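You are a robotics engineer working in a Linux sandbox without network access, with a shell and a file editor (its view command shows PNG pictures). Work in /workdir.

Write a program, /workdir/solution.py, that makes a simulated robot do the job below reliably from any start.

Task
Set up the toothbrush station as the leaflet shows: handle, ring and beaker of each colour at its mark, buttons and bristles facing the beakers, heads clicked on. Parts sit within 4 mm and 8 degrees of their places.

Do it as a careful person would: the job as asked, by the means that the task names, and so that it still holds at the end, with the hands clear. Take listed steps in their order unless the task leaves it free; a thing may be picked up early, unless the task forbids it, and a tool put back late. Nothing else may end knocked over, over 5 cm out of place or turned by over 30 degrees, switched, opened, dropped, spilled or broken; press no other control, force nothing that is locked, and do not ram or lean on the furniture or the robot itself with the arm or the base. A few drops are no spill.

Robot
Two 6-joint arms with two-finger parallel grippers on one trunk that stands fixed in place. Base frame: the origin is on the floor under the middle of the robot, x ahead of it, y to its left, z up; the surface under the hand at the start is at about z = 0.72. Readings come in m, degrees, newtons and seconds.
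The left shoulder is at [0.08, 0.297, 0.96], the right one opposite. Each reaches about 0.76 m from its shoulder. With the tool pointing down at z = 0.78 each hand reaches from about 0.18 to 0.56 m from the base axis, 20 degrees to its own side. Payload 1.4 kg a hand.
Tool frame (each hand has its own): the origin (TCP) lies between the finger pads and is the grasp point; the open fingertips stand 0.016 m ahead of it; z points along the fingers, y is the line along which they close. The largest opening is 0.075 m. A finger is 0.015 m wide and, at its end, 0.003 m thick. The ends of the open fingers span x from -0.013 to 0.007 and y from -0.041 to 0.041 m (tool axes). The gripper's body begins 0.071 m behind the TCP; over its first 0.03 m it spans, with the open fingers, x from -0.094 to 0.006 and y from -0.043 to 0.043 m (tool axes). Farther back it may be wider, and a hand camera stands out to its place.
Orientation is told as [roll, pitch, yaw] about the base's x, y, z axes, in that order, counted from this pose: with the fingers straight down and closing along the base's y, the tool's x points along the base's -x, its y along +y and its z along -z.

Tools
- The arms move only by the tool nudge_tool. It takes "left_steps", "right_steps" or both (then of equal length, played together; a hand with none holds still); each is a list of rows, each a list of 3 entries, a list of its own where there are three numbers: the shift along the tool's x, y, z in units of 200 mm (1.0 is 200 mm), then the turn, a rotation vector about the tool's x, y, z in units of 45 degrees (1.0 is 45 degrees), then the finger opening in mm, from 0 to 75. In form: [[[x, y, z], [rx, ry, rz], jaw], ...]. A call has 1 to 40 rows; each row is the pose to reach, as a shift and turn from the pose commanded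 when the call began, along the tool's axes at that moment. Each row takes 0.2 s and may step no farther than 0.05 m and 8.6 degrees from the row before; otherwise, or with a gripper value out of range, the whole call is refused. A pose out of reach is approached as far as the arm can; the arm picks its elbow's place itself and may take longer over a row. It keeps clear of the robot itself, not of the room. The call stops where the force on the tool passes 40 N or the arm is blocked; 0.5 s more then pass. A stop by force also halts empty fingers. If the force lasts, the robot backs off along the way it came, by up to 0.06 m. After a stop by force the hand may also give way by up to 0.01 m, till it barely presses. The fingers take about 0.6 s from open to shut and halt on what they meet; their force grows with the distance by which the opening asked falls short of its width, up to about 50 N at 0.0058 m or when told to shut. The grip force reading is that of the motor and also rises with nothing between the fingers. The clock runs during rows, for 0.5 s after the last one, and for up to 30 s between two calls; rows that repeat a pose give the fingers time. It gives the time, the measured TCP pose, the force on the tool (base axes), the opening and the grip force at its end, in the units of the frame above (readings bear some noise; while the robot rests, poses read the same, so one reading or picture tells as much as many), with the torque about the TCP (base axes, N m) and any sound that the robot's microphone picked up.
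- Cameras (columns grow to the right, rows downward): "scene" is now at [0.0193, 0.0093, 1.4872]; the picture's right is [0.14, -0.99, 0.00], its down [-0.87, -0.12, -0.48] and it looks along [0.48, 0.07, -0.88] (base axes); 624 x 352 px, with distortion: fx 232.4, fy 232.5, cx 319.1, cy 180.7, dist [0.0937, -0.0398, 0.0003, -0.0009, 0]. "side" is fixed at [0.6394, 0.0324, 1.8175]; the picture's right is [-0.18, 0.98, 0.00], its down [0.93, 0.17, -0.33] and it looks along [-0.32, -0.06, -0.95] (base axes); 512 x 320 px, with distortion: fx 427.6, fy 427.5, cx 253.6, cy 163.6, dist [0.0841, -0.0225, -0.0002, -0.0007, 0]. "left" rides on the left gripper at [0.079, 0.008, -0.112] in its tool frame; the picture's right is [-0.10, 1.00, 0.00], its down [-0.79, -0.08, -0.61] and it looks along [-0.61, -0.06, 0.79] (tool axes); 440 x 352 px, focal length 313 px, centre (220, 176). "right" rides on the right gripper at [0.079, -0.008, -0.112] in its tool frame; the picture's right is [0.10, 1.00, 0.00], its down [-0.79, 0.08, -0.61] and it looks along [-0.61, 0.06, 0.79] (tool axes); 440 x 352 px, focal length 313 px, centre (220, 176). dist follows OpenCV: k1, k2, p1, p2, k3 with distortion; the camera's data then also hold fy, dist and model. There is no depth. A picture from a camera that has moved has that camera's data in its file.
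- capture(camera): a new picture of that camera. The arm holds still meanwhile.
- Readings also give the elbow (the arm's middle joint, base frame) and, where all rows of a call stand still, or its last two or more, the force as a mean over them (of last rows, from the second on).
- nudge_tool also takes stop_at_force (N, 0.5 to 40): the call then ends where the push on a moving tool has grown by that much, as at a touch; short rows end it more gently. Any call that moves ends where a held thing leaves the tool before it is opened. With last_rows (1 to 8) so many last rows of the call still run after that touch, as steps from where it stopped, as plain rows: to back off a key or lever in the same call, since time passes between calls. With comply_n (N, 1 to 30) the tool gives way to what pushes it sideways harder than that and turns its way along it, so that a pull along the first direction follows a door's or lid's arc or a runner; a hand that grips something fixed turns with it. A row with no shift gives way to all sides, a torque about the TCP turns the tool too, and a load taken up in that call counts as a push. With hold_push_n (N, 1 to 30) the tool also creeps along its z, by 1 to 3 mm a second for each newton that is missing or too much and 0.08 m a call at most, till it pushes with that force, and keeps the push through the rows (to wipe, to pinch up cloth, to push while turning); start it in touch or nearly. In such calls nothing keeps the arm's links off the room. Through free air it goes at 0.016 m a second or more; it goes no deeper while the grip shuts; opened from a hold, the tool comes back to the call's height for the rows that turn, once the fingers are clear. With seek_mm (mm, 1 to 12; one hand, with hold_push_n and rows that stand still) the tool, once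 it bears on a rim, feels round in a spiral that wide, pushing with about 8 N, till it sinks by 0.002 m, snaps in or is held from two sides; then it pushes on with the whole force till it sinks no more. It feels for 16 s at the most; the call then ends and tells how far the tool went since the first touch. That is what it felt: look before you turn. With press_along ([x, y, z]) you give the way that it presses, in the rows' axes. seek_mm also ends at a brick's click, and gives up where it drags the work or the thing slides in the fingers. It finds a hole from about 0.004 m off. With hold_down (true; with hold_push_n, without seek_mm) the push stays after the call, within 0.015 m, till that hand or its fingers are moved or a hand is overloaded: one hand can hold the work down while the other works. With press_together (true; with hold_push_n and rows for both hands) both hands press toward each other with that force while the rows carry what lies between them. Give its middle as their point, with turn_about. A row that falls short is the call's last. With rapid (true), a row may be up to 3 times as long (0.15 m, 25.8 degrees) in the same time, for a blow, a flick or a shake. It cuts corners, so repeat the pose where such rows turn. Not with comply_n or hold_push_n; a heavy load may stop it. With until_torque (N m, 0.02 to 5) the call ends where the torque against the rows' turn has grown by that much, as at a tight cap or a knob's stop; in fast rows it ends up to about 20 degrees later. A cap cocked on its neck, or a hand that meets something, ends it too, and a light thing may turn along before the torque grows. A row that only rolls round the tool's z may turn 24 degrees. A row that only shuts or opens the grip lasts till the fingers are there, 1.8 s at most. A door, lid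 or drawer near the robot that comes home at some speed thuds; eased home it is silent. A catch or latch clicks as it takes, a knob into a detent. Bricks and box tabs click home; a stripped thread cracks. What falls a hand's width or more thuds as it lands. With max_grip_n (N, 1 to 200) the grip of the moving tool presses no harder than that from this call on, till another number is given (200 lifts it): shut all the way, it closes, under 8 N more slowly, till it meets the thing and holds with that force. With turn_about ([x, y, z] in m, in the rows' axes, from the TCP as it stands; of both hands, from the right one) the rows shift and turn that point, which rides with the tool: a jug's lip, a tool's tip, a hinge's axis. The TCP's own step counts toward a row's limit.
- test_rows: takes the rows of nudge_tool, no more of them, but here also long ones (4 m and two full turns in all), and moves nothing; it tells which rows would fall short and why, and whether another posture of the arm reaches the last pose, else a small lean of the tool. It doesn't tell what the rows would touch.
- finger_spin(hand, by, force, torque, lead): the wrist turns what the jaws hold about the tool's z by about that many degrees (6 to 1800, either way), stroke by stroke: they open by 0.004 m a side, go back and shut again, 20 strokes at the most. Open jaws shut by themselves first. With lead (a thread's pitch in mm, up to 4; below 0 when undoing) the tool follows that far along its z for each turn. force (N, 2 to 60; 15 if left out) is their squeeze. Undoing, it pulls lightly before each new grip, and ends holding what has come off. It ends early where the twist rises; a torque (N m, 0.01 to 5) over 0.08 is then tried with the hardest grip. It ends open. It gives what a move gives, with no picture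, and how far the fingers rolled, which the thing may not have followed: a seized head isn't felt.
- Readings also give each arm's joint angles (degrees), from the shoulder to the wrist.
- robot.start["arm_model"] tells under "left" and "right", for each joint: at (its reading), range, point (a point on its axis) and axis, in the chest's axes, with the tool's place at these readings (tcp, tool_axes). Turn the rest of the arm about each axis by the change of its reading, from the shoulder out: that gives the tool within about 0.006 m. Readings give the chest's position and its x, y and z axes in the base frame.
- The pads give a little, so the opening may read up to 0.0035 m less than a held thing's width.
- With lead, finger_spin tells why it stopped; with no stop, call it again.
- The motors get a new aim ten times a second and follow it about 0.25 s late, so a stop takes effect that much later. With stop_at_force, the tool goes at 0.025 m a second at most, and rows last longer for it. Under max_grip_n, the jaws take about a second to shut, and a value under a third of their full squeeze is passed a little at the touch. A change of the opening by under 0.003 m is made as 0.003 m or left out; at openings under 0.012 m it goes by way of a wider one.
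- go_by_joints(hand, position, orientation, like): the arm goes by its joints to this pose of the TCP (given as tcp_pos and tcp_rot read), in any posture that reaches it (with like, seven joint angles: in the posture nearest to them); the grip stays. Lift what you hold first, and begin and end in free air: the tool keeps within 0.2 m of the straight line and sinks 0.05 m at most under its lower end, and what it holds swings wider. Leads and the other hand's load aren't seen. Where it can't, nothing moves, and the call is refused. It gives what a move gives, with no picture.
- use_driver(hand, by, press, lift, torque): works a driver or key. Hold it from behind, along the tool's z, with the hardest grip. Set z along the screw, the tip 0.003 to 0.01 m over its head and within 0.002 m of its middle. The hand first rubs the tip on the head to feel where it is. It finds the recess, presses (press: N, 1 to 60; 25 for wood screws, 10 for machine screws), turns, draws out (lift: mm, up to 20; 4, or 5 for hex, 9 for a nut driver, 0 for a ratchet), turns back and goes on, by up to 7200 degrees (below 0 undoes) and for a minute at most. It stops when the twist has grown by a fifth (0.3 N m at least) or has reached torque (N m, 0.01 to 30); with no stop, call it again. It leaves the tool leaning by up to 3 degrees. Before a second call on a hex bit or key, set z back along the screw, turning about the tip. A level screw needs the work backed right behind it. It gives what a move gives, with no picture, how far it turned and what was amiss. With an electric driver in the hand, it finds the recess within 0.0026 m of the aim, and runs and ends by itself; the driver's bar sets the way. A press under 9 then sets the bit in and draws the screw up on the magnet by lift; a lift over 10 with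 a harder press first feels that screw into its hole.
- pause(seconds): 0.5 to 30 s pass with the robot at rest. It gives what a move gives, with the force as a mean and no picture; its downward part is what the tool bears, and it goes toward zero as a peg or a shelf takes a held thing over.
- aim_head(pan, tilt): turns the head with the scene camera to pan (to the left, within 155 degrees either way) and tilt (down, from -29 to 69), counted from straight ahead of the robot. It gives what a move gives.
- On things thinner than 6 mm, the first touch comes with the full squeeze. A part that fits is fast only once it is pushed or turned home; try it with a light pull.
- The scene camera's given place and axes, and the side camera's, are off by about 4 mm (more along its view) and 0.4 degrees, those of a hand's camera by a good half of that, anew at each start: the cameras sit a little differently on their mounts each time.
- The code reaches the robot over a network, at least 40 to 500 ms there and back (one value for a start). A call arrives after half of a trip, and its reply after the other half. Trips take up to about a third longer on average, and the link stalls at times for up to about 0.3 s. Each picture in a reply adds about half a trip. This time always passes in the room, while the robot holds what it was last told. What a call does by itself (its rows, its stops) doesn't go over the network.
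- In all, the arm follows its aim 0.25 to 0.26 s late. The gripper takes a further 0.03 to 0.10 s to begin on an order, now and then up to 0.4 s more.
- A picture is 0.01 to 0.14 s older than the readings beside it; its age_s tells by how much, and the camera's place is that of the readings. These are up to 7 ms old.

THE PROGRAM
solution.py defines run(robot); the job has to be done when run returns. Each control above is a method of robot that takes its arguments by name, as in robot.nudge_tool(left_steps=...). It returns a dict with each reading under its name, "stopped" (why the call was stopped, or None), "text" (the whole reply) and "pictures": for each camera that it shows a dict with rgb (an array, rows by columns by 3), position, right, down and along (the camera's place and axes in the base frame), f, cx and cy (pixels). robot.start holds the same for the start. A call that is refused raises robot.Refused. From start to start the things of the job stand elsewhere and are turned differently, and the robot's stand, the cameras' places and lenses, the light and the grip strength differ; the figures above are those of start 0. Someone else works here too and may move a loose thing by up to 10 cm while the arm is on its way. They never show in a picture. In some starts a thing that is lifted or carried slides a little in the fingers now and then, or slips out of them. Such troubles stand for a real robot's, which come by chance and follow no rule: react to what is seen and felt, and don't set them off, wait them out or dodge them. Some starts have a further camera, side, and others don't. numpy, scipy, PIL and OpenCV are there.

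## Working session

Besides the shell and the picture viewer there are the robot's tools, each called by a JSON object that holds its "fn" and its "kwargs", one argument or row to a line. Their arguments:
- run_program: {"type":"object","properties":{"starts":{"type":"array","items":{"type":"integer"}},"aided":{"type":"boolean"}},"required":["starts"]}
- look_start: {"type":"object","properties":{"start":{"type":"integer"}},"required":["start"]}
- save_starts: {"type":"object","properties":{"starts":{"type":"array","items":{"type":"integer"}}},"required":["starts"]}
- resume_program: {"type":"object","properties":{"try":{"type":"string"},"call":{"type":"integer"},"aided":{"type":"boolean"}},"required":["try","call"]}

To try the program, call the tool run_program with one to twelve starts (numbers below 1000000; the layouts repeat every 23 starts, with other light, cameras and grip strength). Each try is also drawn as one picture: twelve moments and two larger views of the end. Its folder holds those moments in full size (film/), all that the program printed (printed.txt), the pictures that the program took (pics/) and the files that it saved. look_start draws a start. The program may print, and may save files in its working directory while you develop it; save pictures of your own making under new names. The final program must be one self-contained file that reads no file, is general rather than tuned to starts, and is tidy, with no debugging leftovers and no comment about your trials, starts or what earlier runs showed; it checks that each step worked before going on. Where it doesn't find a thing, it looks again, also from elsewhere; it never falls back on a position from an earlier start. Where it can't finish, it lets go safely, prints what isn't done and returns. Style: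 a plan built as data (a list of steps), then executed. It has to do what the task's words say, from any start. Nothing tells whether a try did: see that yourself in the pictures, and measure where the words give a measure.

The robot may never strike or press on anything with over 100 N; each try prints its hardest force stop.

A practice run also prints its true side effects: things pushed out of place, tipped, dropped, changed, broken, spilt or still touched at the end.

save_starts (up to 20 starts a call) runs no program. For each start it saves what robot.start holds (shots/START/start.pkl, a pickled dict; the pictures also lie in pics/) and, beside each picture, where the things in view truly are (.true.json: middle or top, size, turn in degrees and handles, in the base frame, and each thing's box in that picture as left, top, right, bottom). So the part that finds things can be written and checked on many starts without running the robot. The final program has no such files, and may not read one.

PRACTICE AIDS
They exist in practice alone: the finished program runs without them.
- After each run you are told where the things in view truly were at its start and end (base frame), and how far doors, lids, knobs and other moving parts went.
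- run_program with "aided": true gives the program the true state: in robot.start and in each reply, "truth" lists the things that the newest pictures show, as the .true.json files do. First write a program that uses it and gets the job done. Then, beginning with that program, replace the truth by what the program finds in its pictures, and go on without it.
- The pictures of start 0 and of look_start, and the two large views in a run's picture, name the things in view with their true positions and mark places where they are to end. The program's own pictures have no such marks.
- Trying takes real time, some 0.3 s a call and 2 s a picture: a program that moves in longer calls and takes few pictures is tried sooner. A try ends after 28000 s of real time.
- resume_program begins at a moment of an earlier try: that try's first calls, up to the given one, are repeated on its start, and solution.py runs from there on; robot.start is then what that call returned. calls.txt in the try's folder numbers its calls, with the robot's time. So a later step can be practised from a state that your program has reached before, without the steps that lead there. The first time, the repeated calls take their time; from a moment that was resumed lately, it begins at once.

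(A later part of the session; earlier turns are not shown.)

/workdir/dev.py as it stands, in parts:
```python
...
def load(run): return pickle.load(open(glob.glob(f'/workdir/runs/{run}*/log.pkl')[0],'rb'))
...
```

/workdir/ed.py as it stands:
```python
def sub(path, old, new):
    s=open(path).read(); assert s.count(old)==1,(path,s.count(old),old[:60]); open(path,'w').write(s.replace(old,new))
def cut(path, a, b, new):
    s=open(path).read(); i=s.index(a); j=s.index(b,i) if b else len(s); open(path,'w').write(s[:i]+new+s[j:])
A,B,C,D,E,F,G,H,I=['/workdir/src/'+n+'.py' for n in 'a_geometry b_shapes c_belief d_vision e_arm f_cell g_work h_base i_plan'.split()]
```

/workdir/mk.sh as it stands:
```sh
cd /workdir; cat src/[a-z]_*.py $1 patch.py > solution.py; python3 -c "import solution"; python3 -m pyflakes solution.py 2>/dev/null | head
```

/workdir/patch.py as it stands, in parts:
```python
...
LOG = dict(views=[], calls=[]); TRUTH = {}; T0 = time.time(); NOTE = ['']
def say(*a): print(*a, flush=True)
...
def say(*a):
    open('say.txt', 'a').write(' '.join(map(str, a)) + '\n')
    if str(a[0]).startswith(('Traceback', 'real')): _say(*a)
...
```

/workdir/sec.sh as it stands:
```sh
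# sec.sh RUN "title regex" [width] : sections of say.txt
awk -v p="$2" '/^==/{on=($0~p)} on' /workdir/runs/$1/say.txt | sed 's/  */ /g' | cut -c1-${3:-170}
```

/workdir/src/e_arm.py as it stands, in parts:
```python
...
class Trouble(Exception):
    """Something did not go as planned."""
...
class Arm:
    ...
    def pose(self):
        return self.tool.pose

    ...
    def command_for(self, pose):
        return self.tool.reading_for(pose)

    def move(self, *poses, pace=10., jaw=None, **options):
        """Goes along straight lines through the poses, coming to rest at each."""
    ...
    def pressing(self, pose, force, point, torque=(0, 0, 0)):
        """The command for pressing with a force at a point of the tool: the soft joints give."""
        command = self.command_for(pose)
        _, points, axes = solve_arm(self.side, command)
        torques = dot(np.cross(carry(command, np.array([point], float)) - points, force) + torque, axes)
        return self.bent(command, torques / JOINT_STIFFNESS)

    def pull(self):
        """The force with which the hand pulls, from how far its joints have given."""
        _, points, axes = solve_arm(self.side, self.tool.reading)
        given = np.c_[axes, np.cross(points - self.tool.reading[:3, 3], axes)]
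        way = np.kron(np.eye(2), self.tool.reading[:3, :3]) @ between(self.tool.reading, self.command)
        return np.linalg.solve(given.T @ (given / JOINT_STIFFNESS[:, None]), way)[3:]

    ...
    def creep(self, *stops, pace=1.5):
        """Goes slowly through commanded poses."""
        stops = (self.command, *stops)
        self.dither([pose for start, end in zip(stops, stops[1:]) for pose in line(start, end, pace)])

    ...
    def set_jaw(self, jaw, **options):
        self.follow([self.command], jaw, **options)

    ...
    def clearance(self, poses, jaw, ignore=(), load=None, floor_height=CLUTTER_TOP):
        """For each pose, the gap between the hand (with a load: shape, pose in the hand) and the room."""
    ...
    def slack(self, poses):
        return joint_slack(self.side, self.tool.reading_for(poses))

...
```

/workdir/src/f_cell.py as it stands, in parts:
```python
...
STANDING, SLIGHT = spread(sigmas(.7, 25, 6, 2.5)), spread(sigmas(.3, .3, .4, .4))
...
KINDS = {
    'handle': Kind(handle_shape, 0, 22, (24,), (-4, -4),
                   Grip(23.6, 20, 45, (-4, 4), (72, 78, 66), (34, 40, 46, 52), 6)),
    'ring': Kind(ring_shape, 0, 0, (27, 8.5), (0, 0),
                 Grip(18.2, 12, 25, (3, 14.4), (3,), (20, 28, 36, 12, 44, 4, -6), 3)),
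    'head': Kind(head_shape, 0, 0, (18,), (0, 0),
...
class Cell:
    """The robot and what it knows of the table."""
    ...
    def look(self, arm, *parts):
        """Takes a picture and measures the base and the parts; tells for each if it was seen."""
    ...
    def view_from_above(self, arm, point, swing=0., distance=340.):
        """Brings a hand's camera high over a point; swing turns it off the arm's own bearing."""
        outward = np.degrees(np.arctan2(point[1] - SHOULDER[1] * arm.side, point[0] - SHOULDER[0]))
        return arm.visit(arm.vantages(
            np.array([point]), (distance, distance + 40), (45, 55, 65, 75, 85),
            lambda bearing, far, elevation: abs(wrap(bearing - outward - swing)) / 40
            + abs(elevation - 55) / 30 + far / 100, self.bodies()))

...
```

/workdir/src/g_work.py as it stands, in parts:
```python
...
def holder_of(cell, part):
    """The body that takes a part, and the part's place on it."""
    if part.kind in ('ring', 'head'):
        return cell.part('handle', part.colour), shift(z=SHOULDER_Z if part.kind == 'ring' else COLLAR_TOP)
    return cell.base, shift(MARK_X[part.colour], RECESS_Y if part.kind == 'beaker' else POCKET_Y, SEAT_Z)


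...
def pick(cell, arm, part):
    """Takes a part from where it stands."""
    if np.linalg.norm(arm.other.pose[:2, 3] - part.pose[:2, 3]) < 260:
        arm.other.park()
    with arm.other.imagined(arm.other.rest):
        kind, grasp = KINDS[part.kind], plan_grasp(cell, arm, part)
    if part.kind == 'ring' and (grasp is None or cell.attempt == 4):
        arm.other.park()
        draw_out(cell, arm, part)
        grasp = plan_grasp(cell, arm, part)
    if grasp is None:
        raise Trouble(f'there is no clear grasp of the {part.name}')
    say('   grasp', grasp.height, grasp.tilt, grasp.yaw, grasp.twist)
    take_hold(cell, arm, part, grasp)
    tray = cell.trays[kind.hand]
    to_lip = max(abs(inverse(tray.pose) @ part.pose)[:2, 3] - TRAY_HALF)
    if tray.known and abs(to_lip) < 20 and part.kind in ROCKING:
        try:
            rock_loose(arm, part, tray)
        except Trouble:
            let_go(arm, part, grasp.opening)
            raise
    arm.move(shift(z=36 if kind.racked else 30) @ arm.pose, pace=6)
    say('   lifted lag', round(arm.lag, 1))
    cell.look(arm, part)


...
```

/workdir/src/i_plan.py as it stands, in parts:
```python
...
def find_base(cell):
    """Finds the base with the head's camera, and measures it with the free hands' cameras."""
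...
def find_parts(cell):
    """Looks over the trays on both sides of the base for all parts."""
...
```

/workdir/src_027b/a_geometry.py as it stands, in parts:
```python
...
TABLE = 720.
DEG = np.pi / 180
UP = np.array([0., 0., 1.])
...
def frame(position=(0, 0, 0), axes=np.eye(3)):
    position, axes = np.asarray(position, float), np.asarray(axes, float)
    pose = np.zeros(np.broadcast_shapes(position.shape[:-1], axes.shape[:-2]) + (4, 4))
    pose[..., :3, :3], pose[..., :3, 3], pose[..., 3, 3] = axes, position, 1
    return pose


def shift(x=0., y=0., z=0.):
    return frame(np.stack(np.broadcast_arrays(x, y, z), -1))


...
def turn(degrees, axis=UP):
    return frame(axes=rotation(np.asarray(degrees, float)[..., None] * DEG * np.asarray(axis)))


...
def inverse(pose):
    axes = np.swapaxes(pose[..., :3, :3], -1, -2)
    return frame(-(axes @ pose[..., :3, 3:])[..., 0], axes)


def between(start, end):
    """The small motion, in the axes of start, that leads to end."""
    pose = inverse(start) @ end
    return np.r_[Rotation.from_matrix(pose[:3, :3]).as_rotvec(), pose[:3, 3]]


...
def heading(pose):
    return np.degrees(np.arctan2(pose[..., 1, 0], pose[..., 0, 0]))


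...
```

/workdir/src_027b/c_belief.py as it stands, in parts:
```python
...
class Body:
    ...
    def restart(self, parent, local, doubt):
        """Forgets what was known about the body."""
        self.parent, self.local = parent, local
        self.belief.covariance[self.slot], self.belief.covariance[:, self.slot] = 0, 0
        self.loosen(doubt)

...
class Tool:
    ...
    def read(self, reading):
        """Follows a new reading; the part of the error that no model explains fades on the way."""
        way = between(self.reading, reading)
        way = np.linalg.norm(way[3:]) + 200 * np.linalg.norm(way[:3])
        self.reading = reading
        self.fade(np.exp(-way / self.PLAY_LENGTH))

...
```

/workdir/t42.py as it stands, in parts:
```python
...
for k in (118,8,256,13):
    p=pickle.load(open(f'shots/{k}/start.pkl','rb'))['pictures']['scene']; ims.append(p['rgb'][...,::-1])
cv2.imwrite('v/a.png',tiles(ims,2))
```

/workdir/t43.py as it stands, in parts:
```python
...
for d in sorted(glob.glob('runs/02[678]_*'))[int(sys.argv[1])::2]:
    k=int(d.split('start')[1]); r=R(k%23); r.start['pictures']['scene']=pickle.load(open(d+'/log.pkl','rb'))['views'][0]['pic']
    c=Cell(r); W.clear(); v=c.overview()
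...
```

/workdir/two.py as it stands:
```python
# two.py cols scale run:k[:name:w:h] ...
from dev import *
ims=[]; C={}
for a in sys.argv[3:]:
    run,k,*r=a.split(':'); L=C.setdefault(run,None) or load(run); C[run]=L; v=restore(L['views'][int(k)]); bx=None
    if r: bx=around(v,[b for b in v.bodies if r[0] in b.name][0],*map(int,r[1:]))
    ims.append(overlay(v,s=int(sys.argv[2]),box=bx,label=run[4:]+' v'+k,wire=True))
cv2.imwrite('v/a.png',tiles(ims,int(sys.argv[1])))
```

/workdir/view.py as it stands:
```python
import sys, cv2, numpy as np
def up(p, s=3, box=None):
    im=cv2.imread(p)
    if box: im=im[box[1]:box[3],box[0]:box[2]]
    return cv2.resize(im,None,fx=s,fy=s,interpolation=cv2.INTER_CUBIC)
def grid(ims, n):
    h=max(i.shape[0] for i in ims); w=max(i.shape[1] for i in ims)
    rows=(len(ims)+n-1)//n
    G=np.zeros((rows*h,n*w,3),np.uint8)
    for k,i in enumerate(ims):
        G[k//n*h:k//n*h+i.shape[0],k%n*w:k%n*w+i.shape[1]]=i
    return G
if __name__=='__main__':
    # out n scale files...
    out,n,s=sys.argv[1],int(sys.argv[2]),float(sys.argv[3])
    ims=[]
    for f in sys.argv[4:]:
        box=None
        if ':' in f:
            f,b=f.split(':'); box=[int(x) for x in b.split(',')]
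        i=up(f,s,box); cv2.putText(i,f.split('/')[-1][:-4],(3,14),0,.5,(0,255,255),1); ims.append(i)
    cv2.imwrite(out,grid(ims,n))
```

View /workdir/v/a.png

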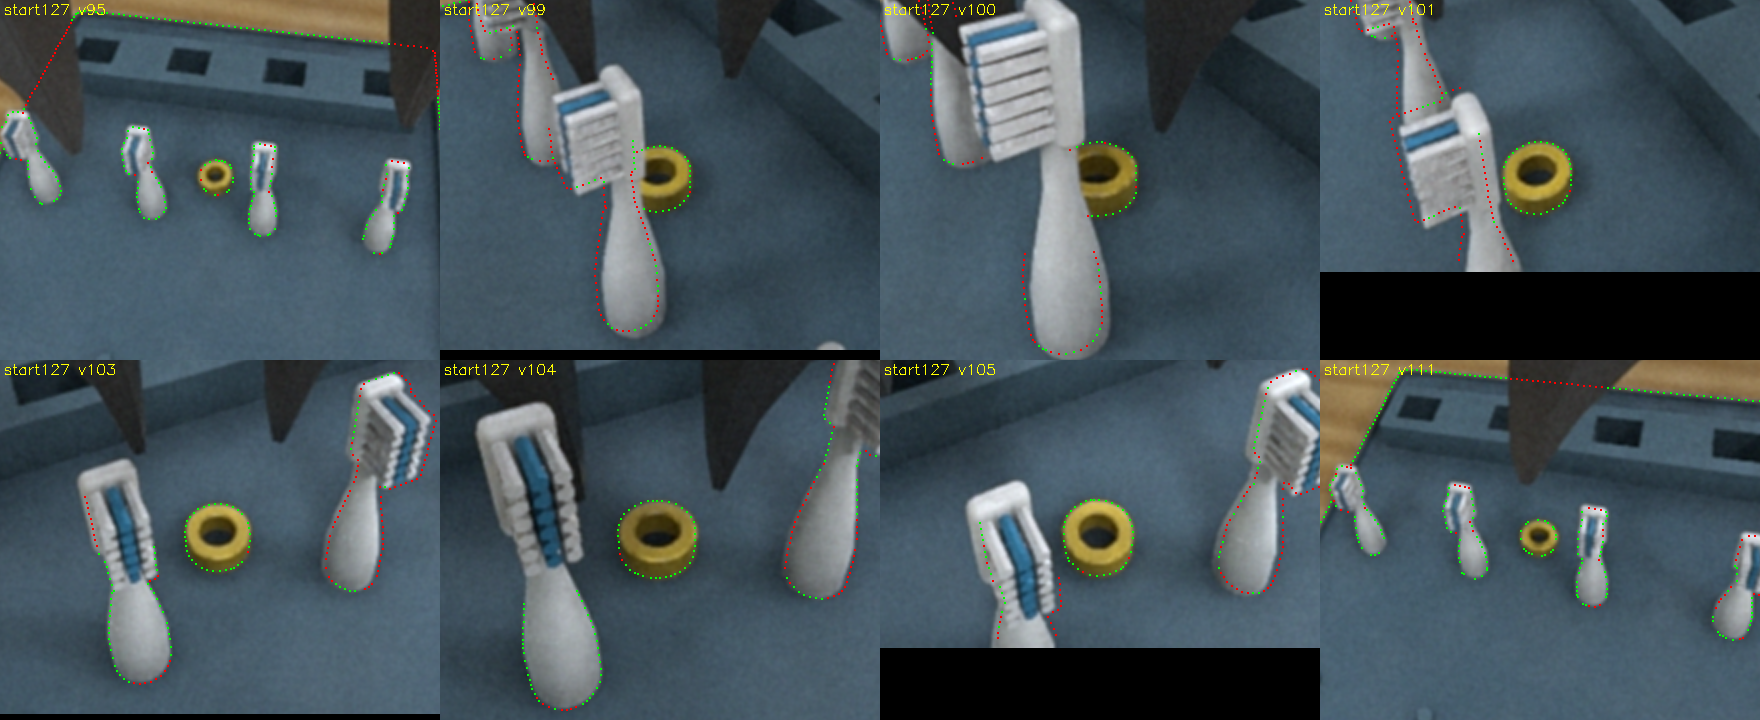

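```bash
cd /workdir && sh sec.sh 028_start134 "green ring" 130 | grep -v vantage | head -75
```

```text
== set in the green ring 0 632s
 #265 v87 L: base n164 0.78 x1 d1.2; left tray n221 1.00 x1 d0.3
 grasp 3 20 86.0527176562484 0.0
 #267 v88 L: left tray n172 0.64 x3/n170 0.85 x3 d2.4; green ring n34 1.00 x0 d0.4
 felt 1.0 lag 5.6
 #273 v89 L: green ring n39 0.97 x1 d0.6
 miss [-0.8 1.2 -0.8] width 18.0 18.2
 pull [-0.8 -0.3 2.8] rise [-1.8 -2.1 4. ] w 18.0
 rock [np.int64(5)]
 out [-10.1 0.9 -0.6 -2.6 6. 1.1] [1. 1.6 0.7] 17.9
 back [ 1.2 0.2 0.3 -1.5 5.9 2.1] [ 1.2 -0.8 1.1] 17.8
 pull [-0.1 -0.8 3. ] rise [-5.2 1.2 4.6] w 17.8
 rock [np.int64(5)]
 #286 STOPPED stopped in row 12 (left hand): the held thing left the tool; the commanded pose is now the measured one
! set in the green ring the green ring slipped out of the fingers #288
== set in the green ring 1 694s
 #291 v90 L: 
 found green ring [306. 496.8 723.6] -93 err [-6. 1.8 -2.4]
 #293 v91 L: base n182 0.79 x1 d0.9; left tray n219 0.77 x26/n218 1.00 x1 d6.0
 gone yellow ring [361.3 373.6 724.6]
 found yellow ring [357.2 374.7 723.7] -86 err [-4.8 1.7 -1.3]
 grasp 3 20 423.0733998287514 -330.0
 #295 v92 L: base n130 0.79 x0 d0.5; left tray n192 0.67 x10/n183 0.84 x4 d7.0; green ring n32 0.94 x1 d1.0
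 felt 0.5 lag 5.0
 #301 v93 L: green ring n37 0.95 x1 d0.6
 miss [-0.5 2.4 0.3] width 17.3 18.2
 pull [-0.4 0.3 2.9] rise [-1.1 -1. 3.9] w 17.3
 rock [np.int64(5)]
 out [-7.7 5.5 0.3 3. 11.7 2.7] [1.6 1.3 0.4] 17.2
 back [ 1.5 -0.5 1.6 1.9 10.4 3.1] [-0.3 -4.1 1.5] 16.6
 pull [-0.1 -1.8 2.3] rise [-1.1 6.6 6.6] w 16.6
 rock [np.int64(5)]
 out [-7.3 5.9 0.8 1.2 14.6 2.6] [ 0.9 -0.6 0.5] 16.8
 back [ 2. -0.4 1.4 1. 11.9 3.3] [ 1.3 -2.5 0.9] 16.6
 pull [-0.7 -2. 2.7] rise [-2. 6.5 6.1] w 16.6
 rock [np.int64(5)]
 out [-8.3 6.4 0.8 -1.8 9.8 3.7] [ 2.4 0.7 -0.8] 16.7
 back [ 1.5 -0.2 1.1 0.7 11.2 3.6] [-1. -6.1 0.7] 16.6
 pull [-0.2 -1.9 2.6] rise [-2.5 5.5 5.8] w 16.6
 rock [np.int64(5)]
 out [-8.4 6.8 0.8 -2.9 7.8 3.8] [ 2.9 2.8 -1.2] 16.7
 back [ 1.4 0.1 1.1 -0.3 9.3 3.8] [-0. -3.4 -0.1] 16.6
 pull [-0. -2.6 2.3] rise [-2.5 6. 6.2] w 16.6
 rock [np.int64(5)]
 out [-8.8 7.1 0.6 -3.4 7.1 3.8] [ 0.3 -0.5 -0.8] 16.7
 back [ 1.4 0.2 1.1 -1.2 8.3 3.5] [ 1.2 -2.1 -0.3] 16.6
 pull [ 0.1 -2. 2.7] rise [-3.4 4.8 5.5] w 16.6
 rock [np.int64(5)]
 out [-8.5 7.2 0.6 -4.3 7.3 3.5] [ 2. 1.6 -1. ] 16.7
 back [ 1.4 0.3 1. -2.1 8.3 3.4] [ 2.2 -1.5 -0.3] 16.6
 pull [ 0.2 -2.2 2.4] rise [-3.3 5.1 5.8] w 16.6
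 rock [np.int64(5)]
 out [-8.2 6.7 0.3 -2.6 8.1 3.2] [ 3.4 3.6 -0.9] 16.6
 back [ 1.3 -0.1 0.7 -0.2 9.1 3.1] [ 0.3 -4.2 0.6] 16.6
 pull [ 0.3 -1.7 2.3] rise [-3.2 4.3 5.8] w 16.6
 rock [np.int64(5)]
 out [-8.4 6.9 0.2 -3.6 7. 3.1] [ 2.8 2.6 -0.8] 16.6
 back [ 1.1 0.1 0.6 -1.3 8. 3.1] [ 0.7 -4.3 0.2] 16.6
! set in the green ring the green ring is stuck in the tray #343
== set in the green ring 2 842s
 #345 v94 L: base n173 0.74 x2 d2.0; left tray n221 0.07 x0/n198 0.93 x9 d20.1
 gone yellow ring [357.2 374.2 723.7]
 gone blue head [418.8 398.6 724.2]
 gone pink head [420.7 274.4 724.4]
 gone green head [420.1 336.4 724. ]
 gone yellow head [418.3 461. 723.8]
 #347 v95 L: base n186 0.78 x0 d0.3
 #349 v96 L: base n156 0.87 x1 d1.3
 #351 v97 L: base n216 0.80 x0 d0.4
 #353 v98 L: base n196 0.75 x0 d0.8
 #355 v99 L: base n213 0.82 x1 d1.3
 #357 v100 L: 
 #359 v101 L: 
 found yellow ring [337.5 379.6 724. ] -90 err [-6.5 1.6 -1. ]
 #361 v102 L: base MISS n123 0.57 x1/n123 0.56 x1 d1.3
```

```bash
cd /workdir && rm -f v/a.png; python two.py 4 4 028_start134:87:"green ring":50:45 028_start134:88:"green ring":50:45 028_start134:89:"green ring":50:45 028_start134:93:"green ring":50:45; python - <<'EOF'
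import json,glob
for k in (19,203,226,249):
    for f in glob.glob(f'shots/{k}/pics/*.true.json'):
        T=json.load(open(f)); T=T['things'] if isinstance(T,dict) else T
        for t in T:
            if 'green marker' in t['name']: print(k,f.split('_')[-1][:5],{x:v for x,v in t.items() if x not in('name','box')}); break
EOF
python - <<'EOF'
from dev import *
L=load('028_start134')
for k in (87,88,89,93):
    B={b[0]:b[1] for b in L['views'][k]['bodies']}
    print(k,(inverse(B['left tray'])@B['green ring'])[:3,3],B['left tray'][:3,3],heading(B['left tray']))
EOF
```

```text
19 side. {'centre': [0.316, 0.494, 0.73], 'size': [0.019, 0.019, 0.008], 'yaw': 135.0, 'tilt': 0, 'foot_top_z': [0.726, 0.734]}
19 scene {'centre': [0.316, 0.494, 0.73], 'size': [0.019, 0.019, 0.008], 'yaw': 135.0, 'tilt': 0, 'foot_top_z': [0.726, 0.734]}
19 right {'centre': [0.316, 0.494, 0.73], 'size': [0.019, 0.019, 0.008], 'yaw': 135.0, 'tilt': 0, 'foot_top_z': [0.726, 0.734]}
19 left. {'centre': [0.316, 0.494, 0.73], 'size': [0.019, 0.019, 0.008], 'yaw': 135.0, 'tilt': 0, 'foot_top_z': [0.726, 0.734]}
203 side. {'centre': [0.316, 0.494, 0.73], 'size': [0.019, 0.019, 0.008], 'yaw': 135.0, 'tilt': 0, 'foot_top_z': [0.726, 0.734]}
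203 scene {'centre': [0.316, 0.494, 0.73], 'size': [0.019, 0.019, 0.008], 'yaw': 135.0, 'tilt': 0, 'foot_top_z': [0.726, 0.734]}
203 right {'centre': [0.316, 0.494, 0.73], 'size': [0.019, 0.019, 0.008], 'yaw': 135.0, 'tilt': 0, 'foot_top_z': [0.726, 0.734]}
203 left. {'centre': [0.316, 0.494, 0.73], 'size': [0.019, 0.019, 0.008], 'yaw': 135.0, 'tilt': 0, 'foot_top_z': [0.726, 0.734]}
226 side. {'centre': [0.316, 0.494, 0.73], 'size': [0.019, 0.019, 0.008], 'yaw': 135.0, 'tilt': 0, 'foot_top_z': [0.726, 0.734]}
226 scene {'centre': [0.316, 0.494, 0.73], 'size': [0.019, 0.019, 0.008], 'yaw': 135.0, 'tilt': 0, 'foot_top_z': [0.726, 0.734]}
226 right {'centre': [0.316, 0.494, 0.73], 'size': [0.019, 0.019, 0.008], 'yaw': 135.0, 'tilt': 0, 'foot_top_z': [0.726, 0.734]}
226 left. {'centre': [0.316, 0.494, 0.73], 'size': [0.019, 0.019, 0.008], 'yaw': 135.0, 'tilt': 0, 'foot_top_z': [0.726, 0.734]}
249 side. {'centre': [0.316, 0.494, 0.73], 'size': [0.019, 0.019, 0.008], 'yaw': 135.0, 'tilt': 0, 'foot_top_z': [0.726, 0.734]}
249 scene {'centre': [0.316, 0.494, 0.73], 'size': [0.019, 0.019, 0.008], 'yaw': 135.0, 'tilt': 0, 'foot_top_z': [0.726, 0.734]}
249 right {'centre': [0.316, 0.494, 0.73], 'size': [0.019, 0.019, 0.008], 'yaw': 135.0, 'tilt': 0, 'foot_top_z': [0.726, 0.734]}
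249 left. {'centre': [0.316, 0.494, 0.73], 'size': [0.019, 0.019, 0.008], 'yaw': 135.0, 'tilt': 0, 'foot_top_z': [0.726, 0.734]}
87 [-129.18 -116.52    6.66] [426.85 367.69 717.36] -89.03906165072716
88 [-130.09 -117.41    6.8 ] [427.65 366.64 717.49] -89.07242580147287
89 [-130.13 -117.83    7.22] [427.95 366.44 717.42] -89.07247841314728
93 [-130.32 -115.77    5.35] [421.52 367.04 718.02] -89.75523138460797
```

View /workdir/v/a.png

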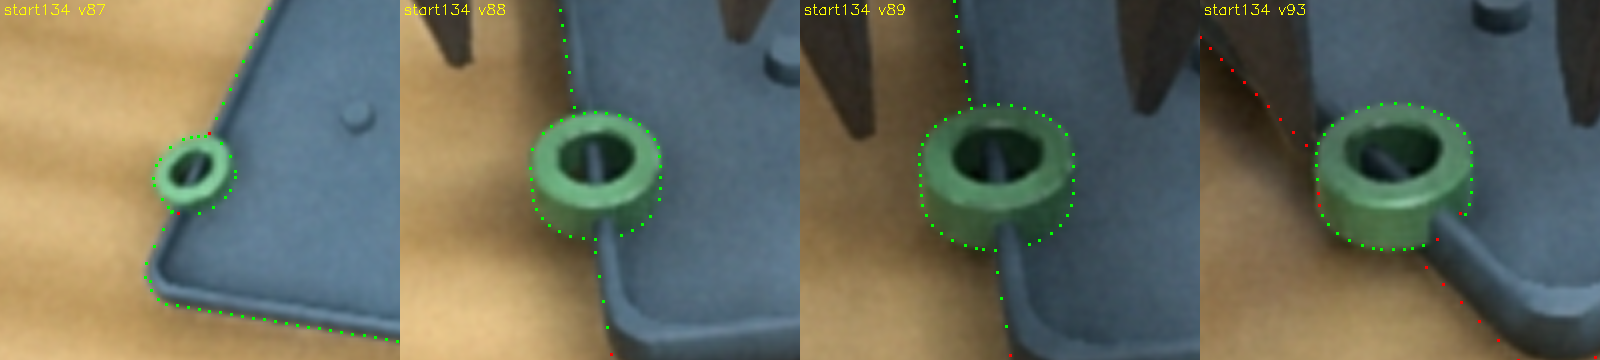

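```bash
cd /workdir && cat > exp30.py <<'EOF'
import os
K = int(os.getcwd().split('start')[-1].split('/')[0]) if 'start' in os.getcwd() else 0
VAR = (K // 23) % 4
def rock_loose(arm, part, tray):
    start, foot = arm.pose, frame(part.pose[:3, 3])
    hand = inverse(foot) @ start
    up, amp = ((1.5, 40), (.7, 40), (1.5, 24), (0, 40))[VAR]
    for stroke in range(6):
        arm.creep(arm.command_for(shift(z=7 + (stroke > 0)) @ start))
        say('   pull', arm.pull(), 'rise', (arm.pose - start)[:3, 3], 'w', arm.width)
        if arm.pull()[2] < 1.8:
            return
        arm.set_jaw(0, max_grip_n=200)
        for sign in (1, -1):
            path = foot @ shift(z=2) @ turn(sign * np.arange(0, amp + 1, 4)) @ hand
            count = np.argmin(np.r_[np.minimum(arm.slack(path), arm.clearance(path, arm.width, (tray,), None, -np.inf)), 0] > 1)
            path = path[:max(count, 1)]
            out, back = ([arm.pressing(pose, up * UP, part.local[:3, 3]) for pose in path[::way]] for way in (1, -1))
            arm.creep(*out, pace=12)
            say('   out', count, between(foot, arm.pose @ inverse(hand)) / ([DEG] * 3 + [1] * 3), arm.pull(), arm.width, LOG['calls'][-1][3][arm.name + '_torque'])
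            arm.cell.look(arm)
            arm.creep(*back, pace=12)
            say('   back', between(foot, arm.pose @ inverse(hand)) / ([DEG] * 3 + [1] * 3), arm.pull(), arm.width)
    arm.creep(arm.command_for(start))
    raise Trouble(f'the {part.name} is stuck in the tray')

def run(robot):
    cell = Cell(robot)
    say('variant', K, VAR)
    find_base(cell); find_parts(cell)
    part = cell.part('ring', 'green') if K % 23 == 19 else cell.part('timer', 'sand')
    arm = cell.arms[KINDS[part.kind].hand]
    if part.kind == 'ring':
        h = cell.part('handle', 'green'); h.restart(cell.base, holder_of(cell, h)[1], STANDING)
    else:
        cell.base.local = frame((430, cell.base.pose[1, 3], TABLE)) @ turn(-90)
    tray = cell.trays[KINDS[part.kind].hand]
    say('tray', tray.pose[:3, 3], heading(tray.pose))
    try: pick(cell, arm, part)
    except Trouble as e: say('!', e)
    if not arm.held:
        cell.view_from_above(arm, tray.pose[:3, 3])
    else:
        arm.move(shift(z=25) @ arm.pose, pace=6); say('lag', arm.lag)
    cell.look(arm, tray); say('tray', tray.pose[:3, 3], heading(tray.pose))
EOF
python - <<'EOF'
from ed import *
sub(G, "abs(to_lip) < 20 and", "abs(to_lip) < 35 and")
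EOF
sh mk.sh exp30.py; ls runs/028_start134; grep -n "getcwd" -r exp*.py | head -3
```

```text
calls.txt
film
film.png
log.pkl
pics
printed.txt
say.txt
solution.py
exp30.py:2:K = int(os.getcwd().split('start')[-1].split('/')[0]) if 'start' in os.getcwd() else 0
```

```bash
cd /workdir && python - <<'EOF'
import pickle
ks=[19,203,226,249,15,17,201,222,224,245]
d={round(pickle.load(open(f'shots/{k}/start.pkl','rb'))['pictures']['scene']['f'],2):k for k in ks}; print(d)
s=open('exp30.py').read()
s=s.replace("K = int(os.getcwd().split('start')[-1].split('/')[0]) if 'start' in os.getcwd() else 0\nVAR = (K // 23) % 4\n", f"KS = {d}\n")
s=s.replace("    cell = Cell(robot)\n","    global K, VAR\n    K = KS[min(KS, key=lambda f: abs(f - robot.start['pictures']['scene']['f']))]\n    VAR = {19: 0, 203: 1, 226: 2, 249: 3, 15: 0, 17: 2, 201: 1, 222: 2, 224: 0, 245: 3}[K]\n    cell = Cell(robot)\n")
open('exp30.py','w').write(s)
EOF
sh mk.sh exp30.py
```

```text
{230.9: 19, 249.9: 203, 234.5: 226, 267.1: 249, 235.1: 15, 231.1: 17, 275.2: 201, 233.0: 222, 236.4: 224, 241.3: 245}
```

{"fn": "run_program", "kwargs": {
  "starts": [19,203,226,249,15,17,201,222],
  "aided": true
}}

```text
start 19: the program ran to its end; ended at 114 s after 55 calls; force stops 0; side effects: none; picture: runs/032_start19/film.png
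truly, at the start (base frame, m): toothbrush station base middle [0.423, 0.049, 0.737], turned -71.0 degrees; blue brush handle middle [0.52, 0.334, 0.796], turned -90.0 degrees; blue marker ring middle [0.299, 0.401, 0.729], turned 140.0 degrees; pink brush handle middle [0.52, 0.458, 0.796], turned -90.0 degrees; pink marker ring middle [0.298, 0.311, 0.729], turned -94.0 degrees; green brush handle middle [0.52, 0.272, 0.796], turned -90.0 degrees; green marker ring middle [0.316, 0.494, 0.73], turned 135.0 degrees; yellow brush handle middle [0.52, 0.396, 0.796], turned -90.0 degrees; yellow marker ring middle [0.367, 0.372, 0.729], turned 20.0 degrees; blue rinsing beaker middle [0.435, -0.32, 0.764], turned -90.0 degrees; pink rinsing beaker middle [0.34, -0.21, 0.764], turned -90.0 degrees; green rinsing beaker middle [0.435, -0.21, 0.764], turned -90.0 degrees; yellow rinsing beaker middle [0.34, -0.32, 0.764], turned -90.0 degrees; mint toothpaste dispenser middle [0.528, -0.34, 0.779], turned -90.0 degrees; sand timer middle [0.528, -0.265, 0.766], turned -90.0 degrees; orange toothpaste dispenser middle [0.528, -0.19, 0.779], turned -90.0 degrees
truly, at the end (base frame, m): toothbrush station base middle [0.423, 0.049, 0.737], turned -71.0 degrees; blue brush handle middle [0.518, 0.336, 0.796], turned -90.0 degrees; blue marker ring middle [0.299, 0.405, 0.729], turned 140.0 degrees; pink brush handle middle [0.518, 0.461, 0.796], turned -90.0 degrees; pink marker ring middle [0.298, 0.315, 0.729], turned -95.0 degrees; green brush handle middle [0.518, 0.275, 0.796], turned -90.0 degrees; green marker ring middle [0.314, 0.497, 0.73], turned 135.0 degrees; yellow brush handle middle [0.518, 0.399, 0.796], turned -89.0 degrees; yellow marker ring middle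 [0.367, 0.376, 0.729], turned 19.0 degrees; blue rinsing beaker middle [0.435, -0.32, 0.764], turned -90.0 degrees; pink rinsing beaker middle [0.34, -0.21, 0.764], turned -90.0 degrees; green rinsing beaker middle [0.435, -0.21, 0.764], turned -90.0 degrees; yellow rinsing beaker middle [0.34, -0.32, 0.764], turned -90.0 degrees; mint toothpaste dispenser middle [0.528, -0.34, 0.779], turned -90.0 degrees; sand timer middle [0.528, -0.265, 0.766], turned -90.0 degrees; orange toothpaste dispenser middle [0.528, -0.19, 0.779], turned -90.0 degrees
real 139s cpu 10s

start 203: the program ran to its end; ended at 108 s after 52 calls; force stops 0; side effects: none; picture: runs/032_start203/film.png
truly, at the start (base frame, m): toothbrush station base middle [0.423, 0.049, 0.737], turned -71.0 degrees; blue brush handle middle [0.52, 0.334, 0.796], turned -90.0 degrees; blue marker ring middle [0.299, 0.401, 0.729], turned 140.0 degrees; pink brush handle middle [0.52, 0.458, 0.796], turned -90.0 degrees; pink marker ring middle [0.298, 0.311, 0.729], turned -94.0 degrees; green brush handle middle [0.52, 0.272, 0.796], turned -90.0 degrees; green marker ring middle [0.316, 0.494, 0.73], turned 135.0 degrees; yellow brush handle middle [0.52, 0.396, 0.796], turned -90.0 degrees; yellow marker ring middle [0.367, 0.372, 0.729], turned 20.0 degrees; blue rinsing beaker middle [0.435, -0.32, 0.764], turned -90.0 degrees; pink rinsing beaker middle [0.34, -0.21, 0.764], turned -90.0 degrees; green rinsing beaker middle [0.435, -0.21, 0.764], turned -90.0 degrees; yellow rinsing beaker middle [0.34, -0.32, 0.764], turned -90.0 degrees; mint toothpaste dispenser middle [0.528, -0.34, 0.779], turned -90.0 degrees; sand timer middle [0.528, -0.265, 0.766], turned -90.0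 degrees; orange toothpaste dispenser middle [0.528, -0.19, 0.779], turned -90.0 degrees
truly, at the end (base frame, m): toothbrush station base middle [0.423, 0.049, 0.737], turned -71.0 degrees; blue brush handle middle [0.517, 0.336, 0.796], turned -90.0 degrees; blue marker ring middle [0.298, 0.405, 0.729], turned 139.0 degrees; pink brush handle middle [0.518, 0.46, 0.796], turned -90.0 degrees; pink marker ring middle [0.297, 0.315, 0.729], turned -95.0 degrees; green brush handle middle [0.516, 0.274, 0.796], turned -90.0 degrees; green marker ring middle [0.314, 0.497, 0.73], turned 134.0 degrees; yellow brush handle middle [0.517, 0.398, 0.796], turned -91.0 degrees; yellow marker ring middle [0.366, 0.375, 0.729], turned 19.0 degrees; blue rinsing beaker middle [0.435, -0.32, 0.764], turned -90.0 degrees; pink rinsing beaker middle [0.34, -0.21, 0.764], turned -90.0 degrees; green rinsing beaker middle [0.435, -0.21, 0.764], turned -90.0 degrees; yellow rinsing beaker middle [0.34, -0.32, 0.764], turned -90.0 degrees; mint toothpaste dispenser middle [0.528, -0.34, 0.779], turned -90.0 degrees; sand timer middle [0.528, -0.265, 0.766], turned -90.0 degrees; orange toothpaste dispenser middle [0.528, -0.19, 0.779], turned -90.0 degrees
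real 134s cpu 8s

start 226: the program ran to its end; ended at 168 s after 73 calls; force stops 0; side effects: none; picture: runs/032_start226/film.png
truly, at the start (base frame, m): toothbrush station base middle [0.423, 0.049, 0.737], turned -71.0 degrees; blue brush handle middle [0.52, 0.334, 0.796], turned -90.0 degrees; blue marker ring middle [0.299, 0.401, 0.729], turned 140.0 degrees; pink brush handle middle [0.52, 0.458, 0.796], turned -90.0 degrees; pink marker ring middle [0.298, 0.311, 0.729], turned -94.0 degrees; green brush handle middle [0.52, 0.272, 0.796], turned -90.0 degrees; green marker ring middle [0.316, 0.494, 0.73], turned 135.0 degrees; yellow brush handle middle [0.52, 0.396, 0.796], turned -90.0 degrees; yellow marker ring middle [0.367, 0.372, 0.729], turned 20.0 degrees; blue rinsing beaker middle [0.435, -0.32, 0.764], turned -90.0 degrees; pink rinsing beaker middle [0.34, -0.21, 0.764], turned -90.0 degrees; green rinsing beaker middle [0.435, -0.21, 0.764], turned -90.0 degrees; yellow rinsing beaker middle [0.34, -0.32, 0.764], turned -90.0 degrees; mint toothpaste dispenser middle [0.528, -0.34, 0.779], turned -90.0 degrees; sand timer middle [0.528, -0.265, 0.766], turned -90.0 degrees; orange toothpaste dispenser middle [0.528, -0.19, 0.779], turned -90.0 degrees
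truly, at the end (base frame, m): toothbrush station base middle [0.423, 0.049, 0.737], turned -71.0 degrees; blue brush handle middle [0.52, 0.337, 0.796], turned -91.0 degrees; blue marker ring middle [0.301, 0.407, 0.729], turned 139.0 degrees; pink brush handle middle [0.52, 0.461, 0.796], turned -91.0 degrees; pink marker ring middle [0.299, 0.317, 0.729], turned -96.0 degrees; green brush handle middle [0.519, 0.274, 0.796], turned -91.0 degrees; green marker ring middle [0.317, 0.499, 0.73], turned 134.0 degrees; yellow brush handle middle [0.52, 0.399, 0.796], turned -90.0 degrees; yellow marker ring middle [0.369, 0.377, 0.729], turned 19.0 degrees; blue rinsing beaker middle [0.435, -0.32, 0.764], turned -90.0 degrees; pink rinsing beaker middle [0.34, -0.21, 0.764], turned -90.0 degrees; green rinsing beaker middle [0.435, -0.21, 0.764], turned -90.0 degrees; yellow rinsing beaker middle [0.34, -0.32, 0.764], turned -90.0 degrees; mint toothpaste dispenser middle [0.528, -0.34, 0.779], turned -90.0 degrees; sand timer middle [0.528, -0.265, 0.766], turned -90.0 degrees; orange toothpaste dispenser middle [0.528, -0.19, 0.779], turned -90.0 degrees
real 206s cpu 11s

start 249: the program ran to its end; ended at 110 s after 57 calls; force stops 0; side effects: none; picture: runs/032_start249/film.png
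truly, at the start (base frame, m): toothbrush station base middle [0.423, 0.049, 0.737], turned -71.0 degrees; blue brush handle middle [0.52, 0.334, 0.796], turned -90.0 degrees; blue marker ring middle [0.299, 0.401, 0.729], turned 140.0 degrees; pink brush handle middle [0.52, 0.458, 0.796], turned -90.0 degrees; pink marker ring middle [0.298, 0.311, 0.729], turned -94.0 degrees; green brush handle middle [0.52, 0.272, 0.796], turned -90.0 degrees; green marker ring middle [0.316, 0.494, 0.73], turned 135.0 degrees; yellow brush handle middle [0.52, 0.396, 0.796], turned -90.0 degrees; yellow marker ring middle [0.367, 0.372, 0.729], turned 20.0 degrees; blue rinsing beaker middle [0.435, -0.32, 0.764], turned -90.0 degrees; pink rinsing beaker middle [0.34, -0.21, 0.764], turned -90.0 degrees; green rinsing beaker middle [0.435, -0.21, 0.764], turned -90.0 degrees; yellow rinsing beaker middle [0.34, -0.32, 0.764], turned -90.0 degrees; mint toothpaste dispenser middle [0.528, -0.34, 0.779], turned -90.0 degrees; sand timer middle [0.528, -0.265, 0.766], turned -90.0 degrees; orange toothpaste dispenser middle [0.528, -0.19, 0.779], turned -90.0 degrees
truly, at the end (base frame, m): toothbrush station base middle [0.423, 0.049, 0.737], turned -71.0 degrees; blue brush handle middle [0.517, 0.336, 0.796], turned -90.0 degrees; blue marker ring middle [0.296, 0.403, 0.729], turned 140.0 degrees; pink brush handle middle [0.517, 0.46, 0.796], turned -90.0 degrees; pink marker ring middle [0.296, 0.312, 0.729], turned -94.0 degrees; green brush handle middle [0.518, 0.274, 0.796], turned -90.0 degrees; green marker ring middle [0.313, 0.495, 0.73], turned 135.0 degrees; yellow brush handle middle [0.517, 0.398, 0.796], turned -90.0 degrees; yellow marker ring middle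 [0.364, 0.374, 0.729], turned 20.0 degrees; blue rinsing beaker middle [0.435, -0.32, 0.764], turned -90.0 degrees; pink rinsing beaker middle [0.34, -0.21, 0.764], turned -90.0 degrees; green rinsing beaker middle [0.435, -0.21, 0.764], turned -90.0 degrees; yellow rinsing beaker middle [0.34, -0.32, 0.764], turned -90.0 degrees; mint toothpaste dispenser middle [0.528, -0.34, 0.779], turned -90.0 degrees; sand timer middle [0.528, -0.265, 0.766], turned -90.0 degrees; orange toothpaste dispenser middle [0.528, -0.19, 0.779], turned -90.0 degrees
real 138s cpu 9s

start 15: the program ran to its end; ended at 172 s after 87 calls; force stops 0; side effects: none; picture: runs/032_start15/film.png
truly, at the start (base frame, m): toothbrush station base middle [0.513, -0.054, 0.737], turned -79.0 degrees; blue brush handle middle [0.57, 0.234, 0.796], turned -90.0 degrees; blue marker ring middle [0.388, 0.333, 0.729], turned -166.0 degrees; pink brush handle middle [0.57, 0.358, 0.796], turned -90.0 degrees; pink marker ring middle [0.351, 0.197, 0.729], turned -144.0 degrees; green brush handle middle [0.57, 0.172, 0.796], turned -90.0 degrees; green marker ring middle [0.423, 0.375, 0.729], turned -133.0 degrees; yellow brush handle middle [0.57, 0.296, 0.796], turned -90.0 degrees; yellow marker ring middle [0.424, 0.261, 0.729], turned -52.0 degrees; blue rinsing beaker middle [0.478, -0.42, 0.764], turned -91.0 degrees; pink rinsing beaker middle [0.386, -0.308, 0.764], turned -91.0 degrees; green rinsing beaker middle [0.481, -0.31, 0.764], turned -91.0 degrees; yellow rinsing beaker middle [0.383, -0.418, 0.764], turned -91.0 degrees; mint toothpaste dispenser middle [0.57, -0.442, 0.779], turned -91.0 degrees; sand timer middle [0.605, -0.356, 0.767], turned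 -27.0 degrees; orange toothpaste dispenser middle [0.574, -0.292, 0.779], turned -91.0 degrees
truly, at the end (base frame, m): toothbrush station base middle [0.513, -0.054, 0.737], turned -79.0 degrees; blue brush handle middle [0.57, 0.234, 0.796], turned -90.0 degrees; blue marker ring middle [0.388, 0.333, 0.729], turned -166.0 degrees; pink brush handle middle [0.57, 0.358, 0.796], turned -90.0 degrees; pink marker ring middle [0.351, 0.197, 0.729], turned -144.0 degrees; green brush handle middle [0.57, 0.172, 0.796], turned -90.0 degrees; green marker ring middle [0.423, 0.375, 0.729], turned -133.0 degrees; yellow brush handle middle [0.57, 0.296, 0.796], turned -90.0 degrees; yellow marker ring middle [0.424, 0.261, 0.729], turned -52.0 degrees; blue rinsing beaker middle [0.476, -0.419, 0.764], turned -91.0 degrees; pink rinsing beaker middle [0.382, -0.308, 0.764], turned -91.0 degrees; green rinsing beaker middle [0.477, -0.309, 0.764], turned -90.0 degrees; yellow rinsing beaker middle [0.381, -0.418, 0.764], turned -91.0 degrees; mint toothpaste dispenser middle [0.569, -0.44, 0.779], turned -90.0 degrees; sand timer middle [0.603, -0.355, 0.768], turned -28.0 degrees; orange toothpaste dispenser middle [0.57, -0.29, 0.779], turned -90.0 degrees
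real 218s cpu 13s

start 17: the program ran to its end; ended at 214 s after 100 calls; force stops 0; side effects: none; picture: runs/032_start17/film.png
truly, at the start (base frame, m): toothbrush station base middle [0.516, -0.024, 0.737], turned 4.0 degrees; blue brush handle middle [0.618, 0.238, 0.796], turned -90.0 degrees; blue marker ring middle [0.477, 0.294, 0.729], turned 106.0 degrees; pink brush handle middle [0.617, 0.362, 0.796], turned -90.0 degrees; pink marker ring middle [0.424, 0.204, 0.729], turned 14.0 degrees; green brush handle middle [0.618, 0.176, 0.796], turned -90.0 degrees; green marker ring middle [0.46, 0.357, 0.729], turned 38.0 degrees; yellow brush handle middle [0.617, 0.3, 0.796], turned -90.0 degrees; yellow marker ring middle [0.429, 0.248, 0.729], turned -169.0 degrees; blue rinsing beaker middle [0.535, -0.42, 0.764], turned -90.0 degrees; pink rinsing beaker middle [0.44, -0.31, 0.764], turned -90.0 degrees; green rinsing beaker middle [0.535, -0.31, 0.764], turned -90.0 degrees; yellow rinsing beaker middle [0.44, -0.42, 0.764], turned -90.0 degrees; mint toothpaste dispenser middle [0.628, -0.44, 0.779], turned -90.0 degrees; sand timer middle [0.661, -0.353, 0.767], turned 47.0 degrees; orange toothpaste dispenser middle [0.628, -0.29, 0.779], turned -90.0 degrees
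truly, at the end (base frame, m): toothbrush station base middle [0.516, -0.024, 0.737], turned 4.0 degrees; blue brush handle middle [0.618, 0.238, 0.796], turned -90.0 degrees; blue marker ring middle [0.477, 0.294, 0.729], turned 106.0 degrees; pink brush handle middle [0.617, 0.362, 0.796], turned -90.0 degrees; pink marker ring middle [0.424, 0.204, 0.729], turned 14.0 degrees; green brush handle middle [0.618, 0.176, 0.796], turned -90.0 degrees; green marker ring middle [0.46, 0.357, 0.729], turned 38.0 degrees; yellow brush handle middle [0.617, 0.3, 0.796], turned -90.0 degrees; yellow marker ring middle [0.429, 0.248, 0.729], turned -169.0 degrees; blue rinsing beaker middle [0.536, -0.421, 0.764], turned -88.0 degrees; pink rinsing beaker middle [0.435, -0.315, 0.764], turned -87.0 degrees; green rinsing beaker middle [0.531, -0.311, 0.764], turned -87.0 degrees; yellow rinsing beaker middle [0.439, -0.425, 0.764], turned -87.0 degrees; mint toothpaste dispenser middle [0.63, -0.437, 0.779], turned -88.0 degrees; sand timer middle [0.66, -0.351, 0.768], turned 47.0 degrees; orange toothpaste dispenser middle [0.623, -0.287, 0.779], turned -87.0 degrees
real 259s cpu 16s

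start 201: the program ran to its end; ended at 88 s after 44 calls; force stops 0; side effects: none; picture: runs/032_start201/film.png
truly, at the start (base frame, m): toothbrush station base middle [0.516, -0.024, 0.737], turned 4.0 degrees; blue brush handle middle [0.618, 0.239, 0.796], turned -90.0 degrees; blue marker ring middle [0.477, 0.294, 0.729], turned 106.0 degrees; pink brush handle middle [0.617, 0.363, 0.796], turned -90.0 degrees; pink marker ring middle [0.424, 0.204, 0.729], turned 14.0 degrees; green brush handle middle [0.618, 0.177, 0.796], turned -90.0 degrees; green marker ring middle [0.46, 0.357, 0.729], turned 38.0 degrees; yellow brush handle middle [0.617, 0.301, 0.796], turned -90.0 degrees; yellow marker ring middle [0.429, 0.248, 0.729], turned -169.0 degrees; blue rinsing beaker middle [0.535, -0.42, 0.764], turned -90.0 degrees; pink rinsing beaker middle [0.44, -0.31, 0.764], turned -90.0 degrees; green rinsing beaker middle [0.535, -0.31, 0.764], turned -90.0 degrees; yellow rinsing beaker middle [0.44, -0.42, 0.764], turned -90.0 degrees; mint toothpaste dispenser middle [0.628, -0.44, 0.779], turned -90.0 degrees; sand timer middle [0.661, -0.352, 0.767], turned 47.0 degrees; orange toothpaste dispenser middle [0.628, -0.29, 0.779], turned -90.0 degrees
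truly, at the end (base frame, m): toothbrush station base middle [0.516, -0.024, 0.737], turned 4.0 degrees; blue brush handle middle [0.618, 0.239, 0.796], turned -90.0 degrees; blue marker ring middle [0.477, 0.294, 0.729], turned 106.0 degrees; pink brush handle middle [0.617, 0.363, 0.796], turned -90.0 degrees; pink marker ring middle [0.424, 0.204, 0.729], turned 14.0 degrees; green brush handle middle [0.618, 0.177, 0.796], turned -90.0 degrees; green marker ring middle [0.46, 0.357, 0.729], turned 38.0 degrees; yellow brush handle middle [0.617, 0.301, 0.796], turned -90.0 degrees; yellow marker ring middle [0.429, 0.248, 0.729], turned -169.0 degrees; blue rinsing beaker middle [0.535, -0.42, 0.764], turned -90.0 degrees; pink rinsing beaker middle [0.44, -0.31, 0.764], turned -90.0 degrees; green rinsing beaker middle [0.535, -0.31, 0.764], turned -90.0 degrees; yellow rinsing beaker middle [0.44, -0.42, 0.764], turned -90.0 degrees; mint toothpaste dispenser middle [0.628, -0.44, 0.779], turned -90.0 degrees; sand timer middle [0.661, -0.352, 0.767], turned 47.0 degrees; orange toothpaste dispenser middle [0.628, -0.29, 0.779], turned -90.0 degrees
real 90s cpu 11s

start 222: the program ran to its end; ended at 162 s after 86 calls; force stops 0; side effects: none; picture: runs/032_start222/film.png
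truly, at the start (base frame, m): toothbrush station base middle [0.513, -0.054, 0.737], turned -80.0 degrees; blue brush handle middle [0.57, 0.234, 0.796], turned -90.0 degrees; blue marker ring middle [0.388, 0.333, 0.729], turned -166.0 degrees; pink marker ring middle [0.351, 0.197, 0.729], turned -144.0 degrees; green brush handle middle [0.57, 0.172, 0.796], turned -90.0 degrees; green marker ring middle [0.423, 0.375, 0.729], turned -133.0 degrees; yellow brush handle middle [0.57, 0.296, 0.796], turned -90.0 degrees; yellow marker ring middle [0.424, 0.261, 0.729], turned -53.0 degrees; blue rinsing beaker middle [0.478, -0.42, 0.764], turned -91.0 degrees; pink rinsing beaker middle [0.385, -0.308, 0.764], turned -91.0 degrees; green rinsing beaker middle [0.48, -0.31, 0.764], turned -91.0 degrees; yellow rinsing beaker middle [0.383, -0.418, 0.764], turned -91.0 degrees; mint toothpaste dispenser middle [0.57, -0.443, 0.779], turned -91.0 degrees; sand timer middle [0.605, -0.356, 0.767], turned -27.0 degrees; orange toothpaste dispenser middle [0.574, -0.293, 0.779], turned -91.0 degrees; brush head middle [0.473, 0.358, 0.76], turned -90.0 degrees
truly, at the end (base frame, m): toothbrush station base middle [0.513, -0.054, 0.737], turned -80.0 degrees; blue brush handle middle [0.57, 0.234, 0.796], turned -90.0 degrees; blue marker ring middle [0.388, 0.333, 0.729], turned -166.0 degrees; pink brush handle middle [0.57, 0.358, 0.796], turned -90.0 degrees; pink marker ring middle [0.351, 0.197, 0.729], turned -144.0 degrees; green brush handle middle [0.57, 0.172, 0.796], turned -90.0 degrees; green marker ring middle [0.423, 0.375, 0.729], turned -133.0 degrees; yellow brush handle middle [0.57, 0.296, 0.796], turned -90.0 degrees; yellow marker ring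 middle [0.424, 0.261, 0.729], turned -53.0 degrees; blue rinsing beaker middle [0.475, -0.42, 0.764], turned -90.0 degrees; pink rinsing beaker middle [0.379, -0.311, 0.764], turned -90.0 degrees; green rinsing beaker middle [0.475, -0.31, 0.764], turned -90.0 degrees; yellow rinsing beaker middle [0.379, -0.42, 0.764], turned -90.0 degrees; mint toothpaste dispenser middle [0.568, -0.44, 0.779], turned -90.0 degrees; sand timer middle [0.601, -0.355, 0.768], turned -27.0 degrees; orange toothpaste dispenser middle [0.568, -0.29, 0.779], turned -90.0 degrees
real 205s cpu 13s
```

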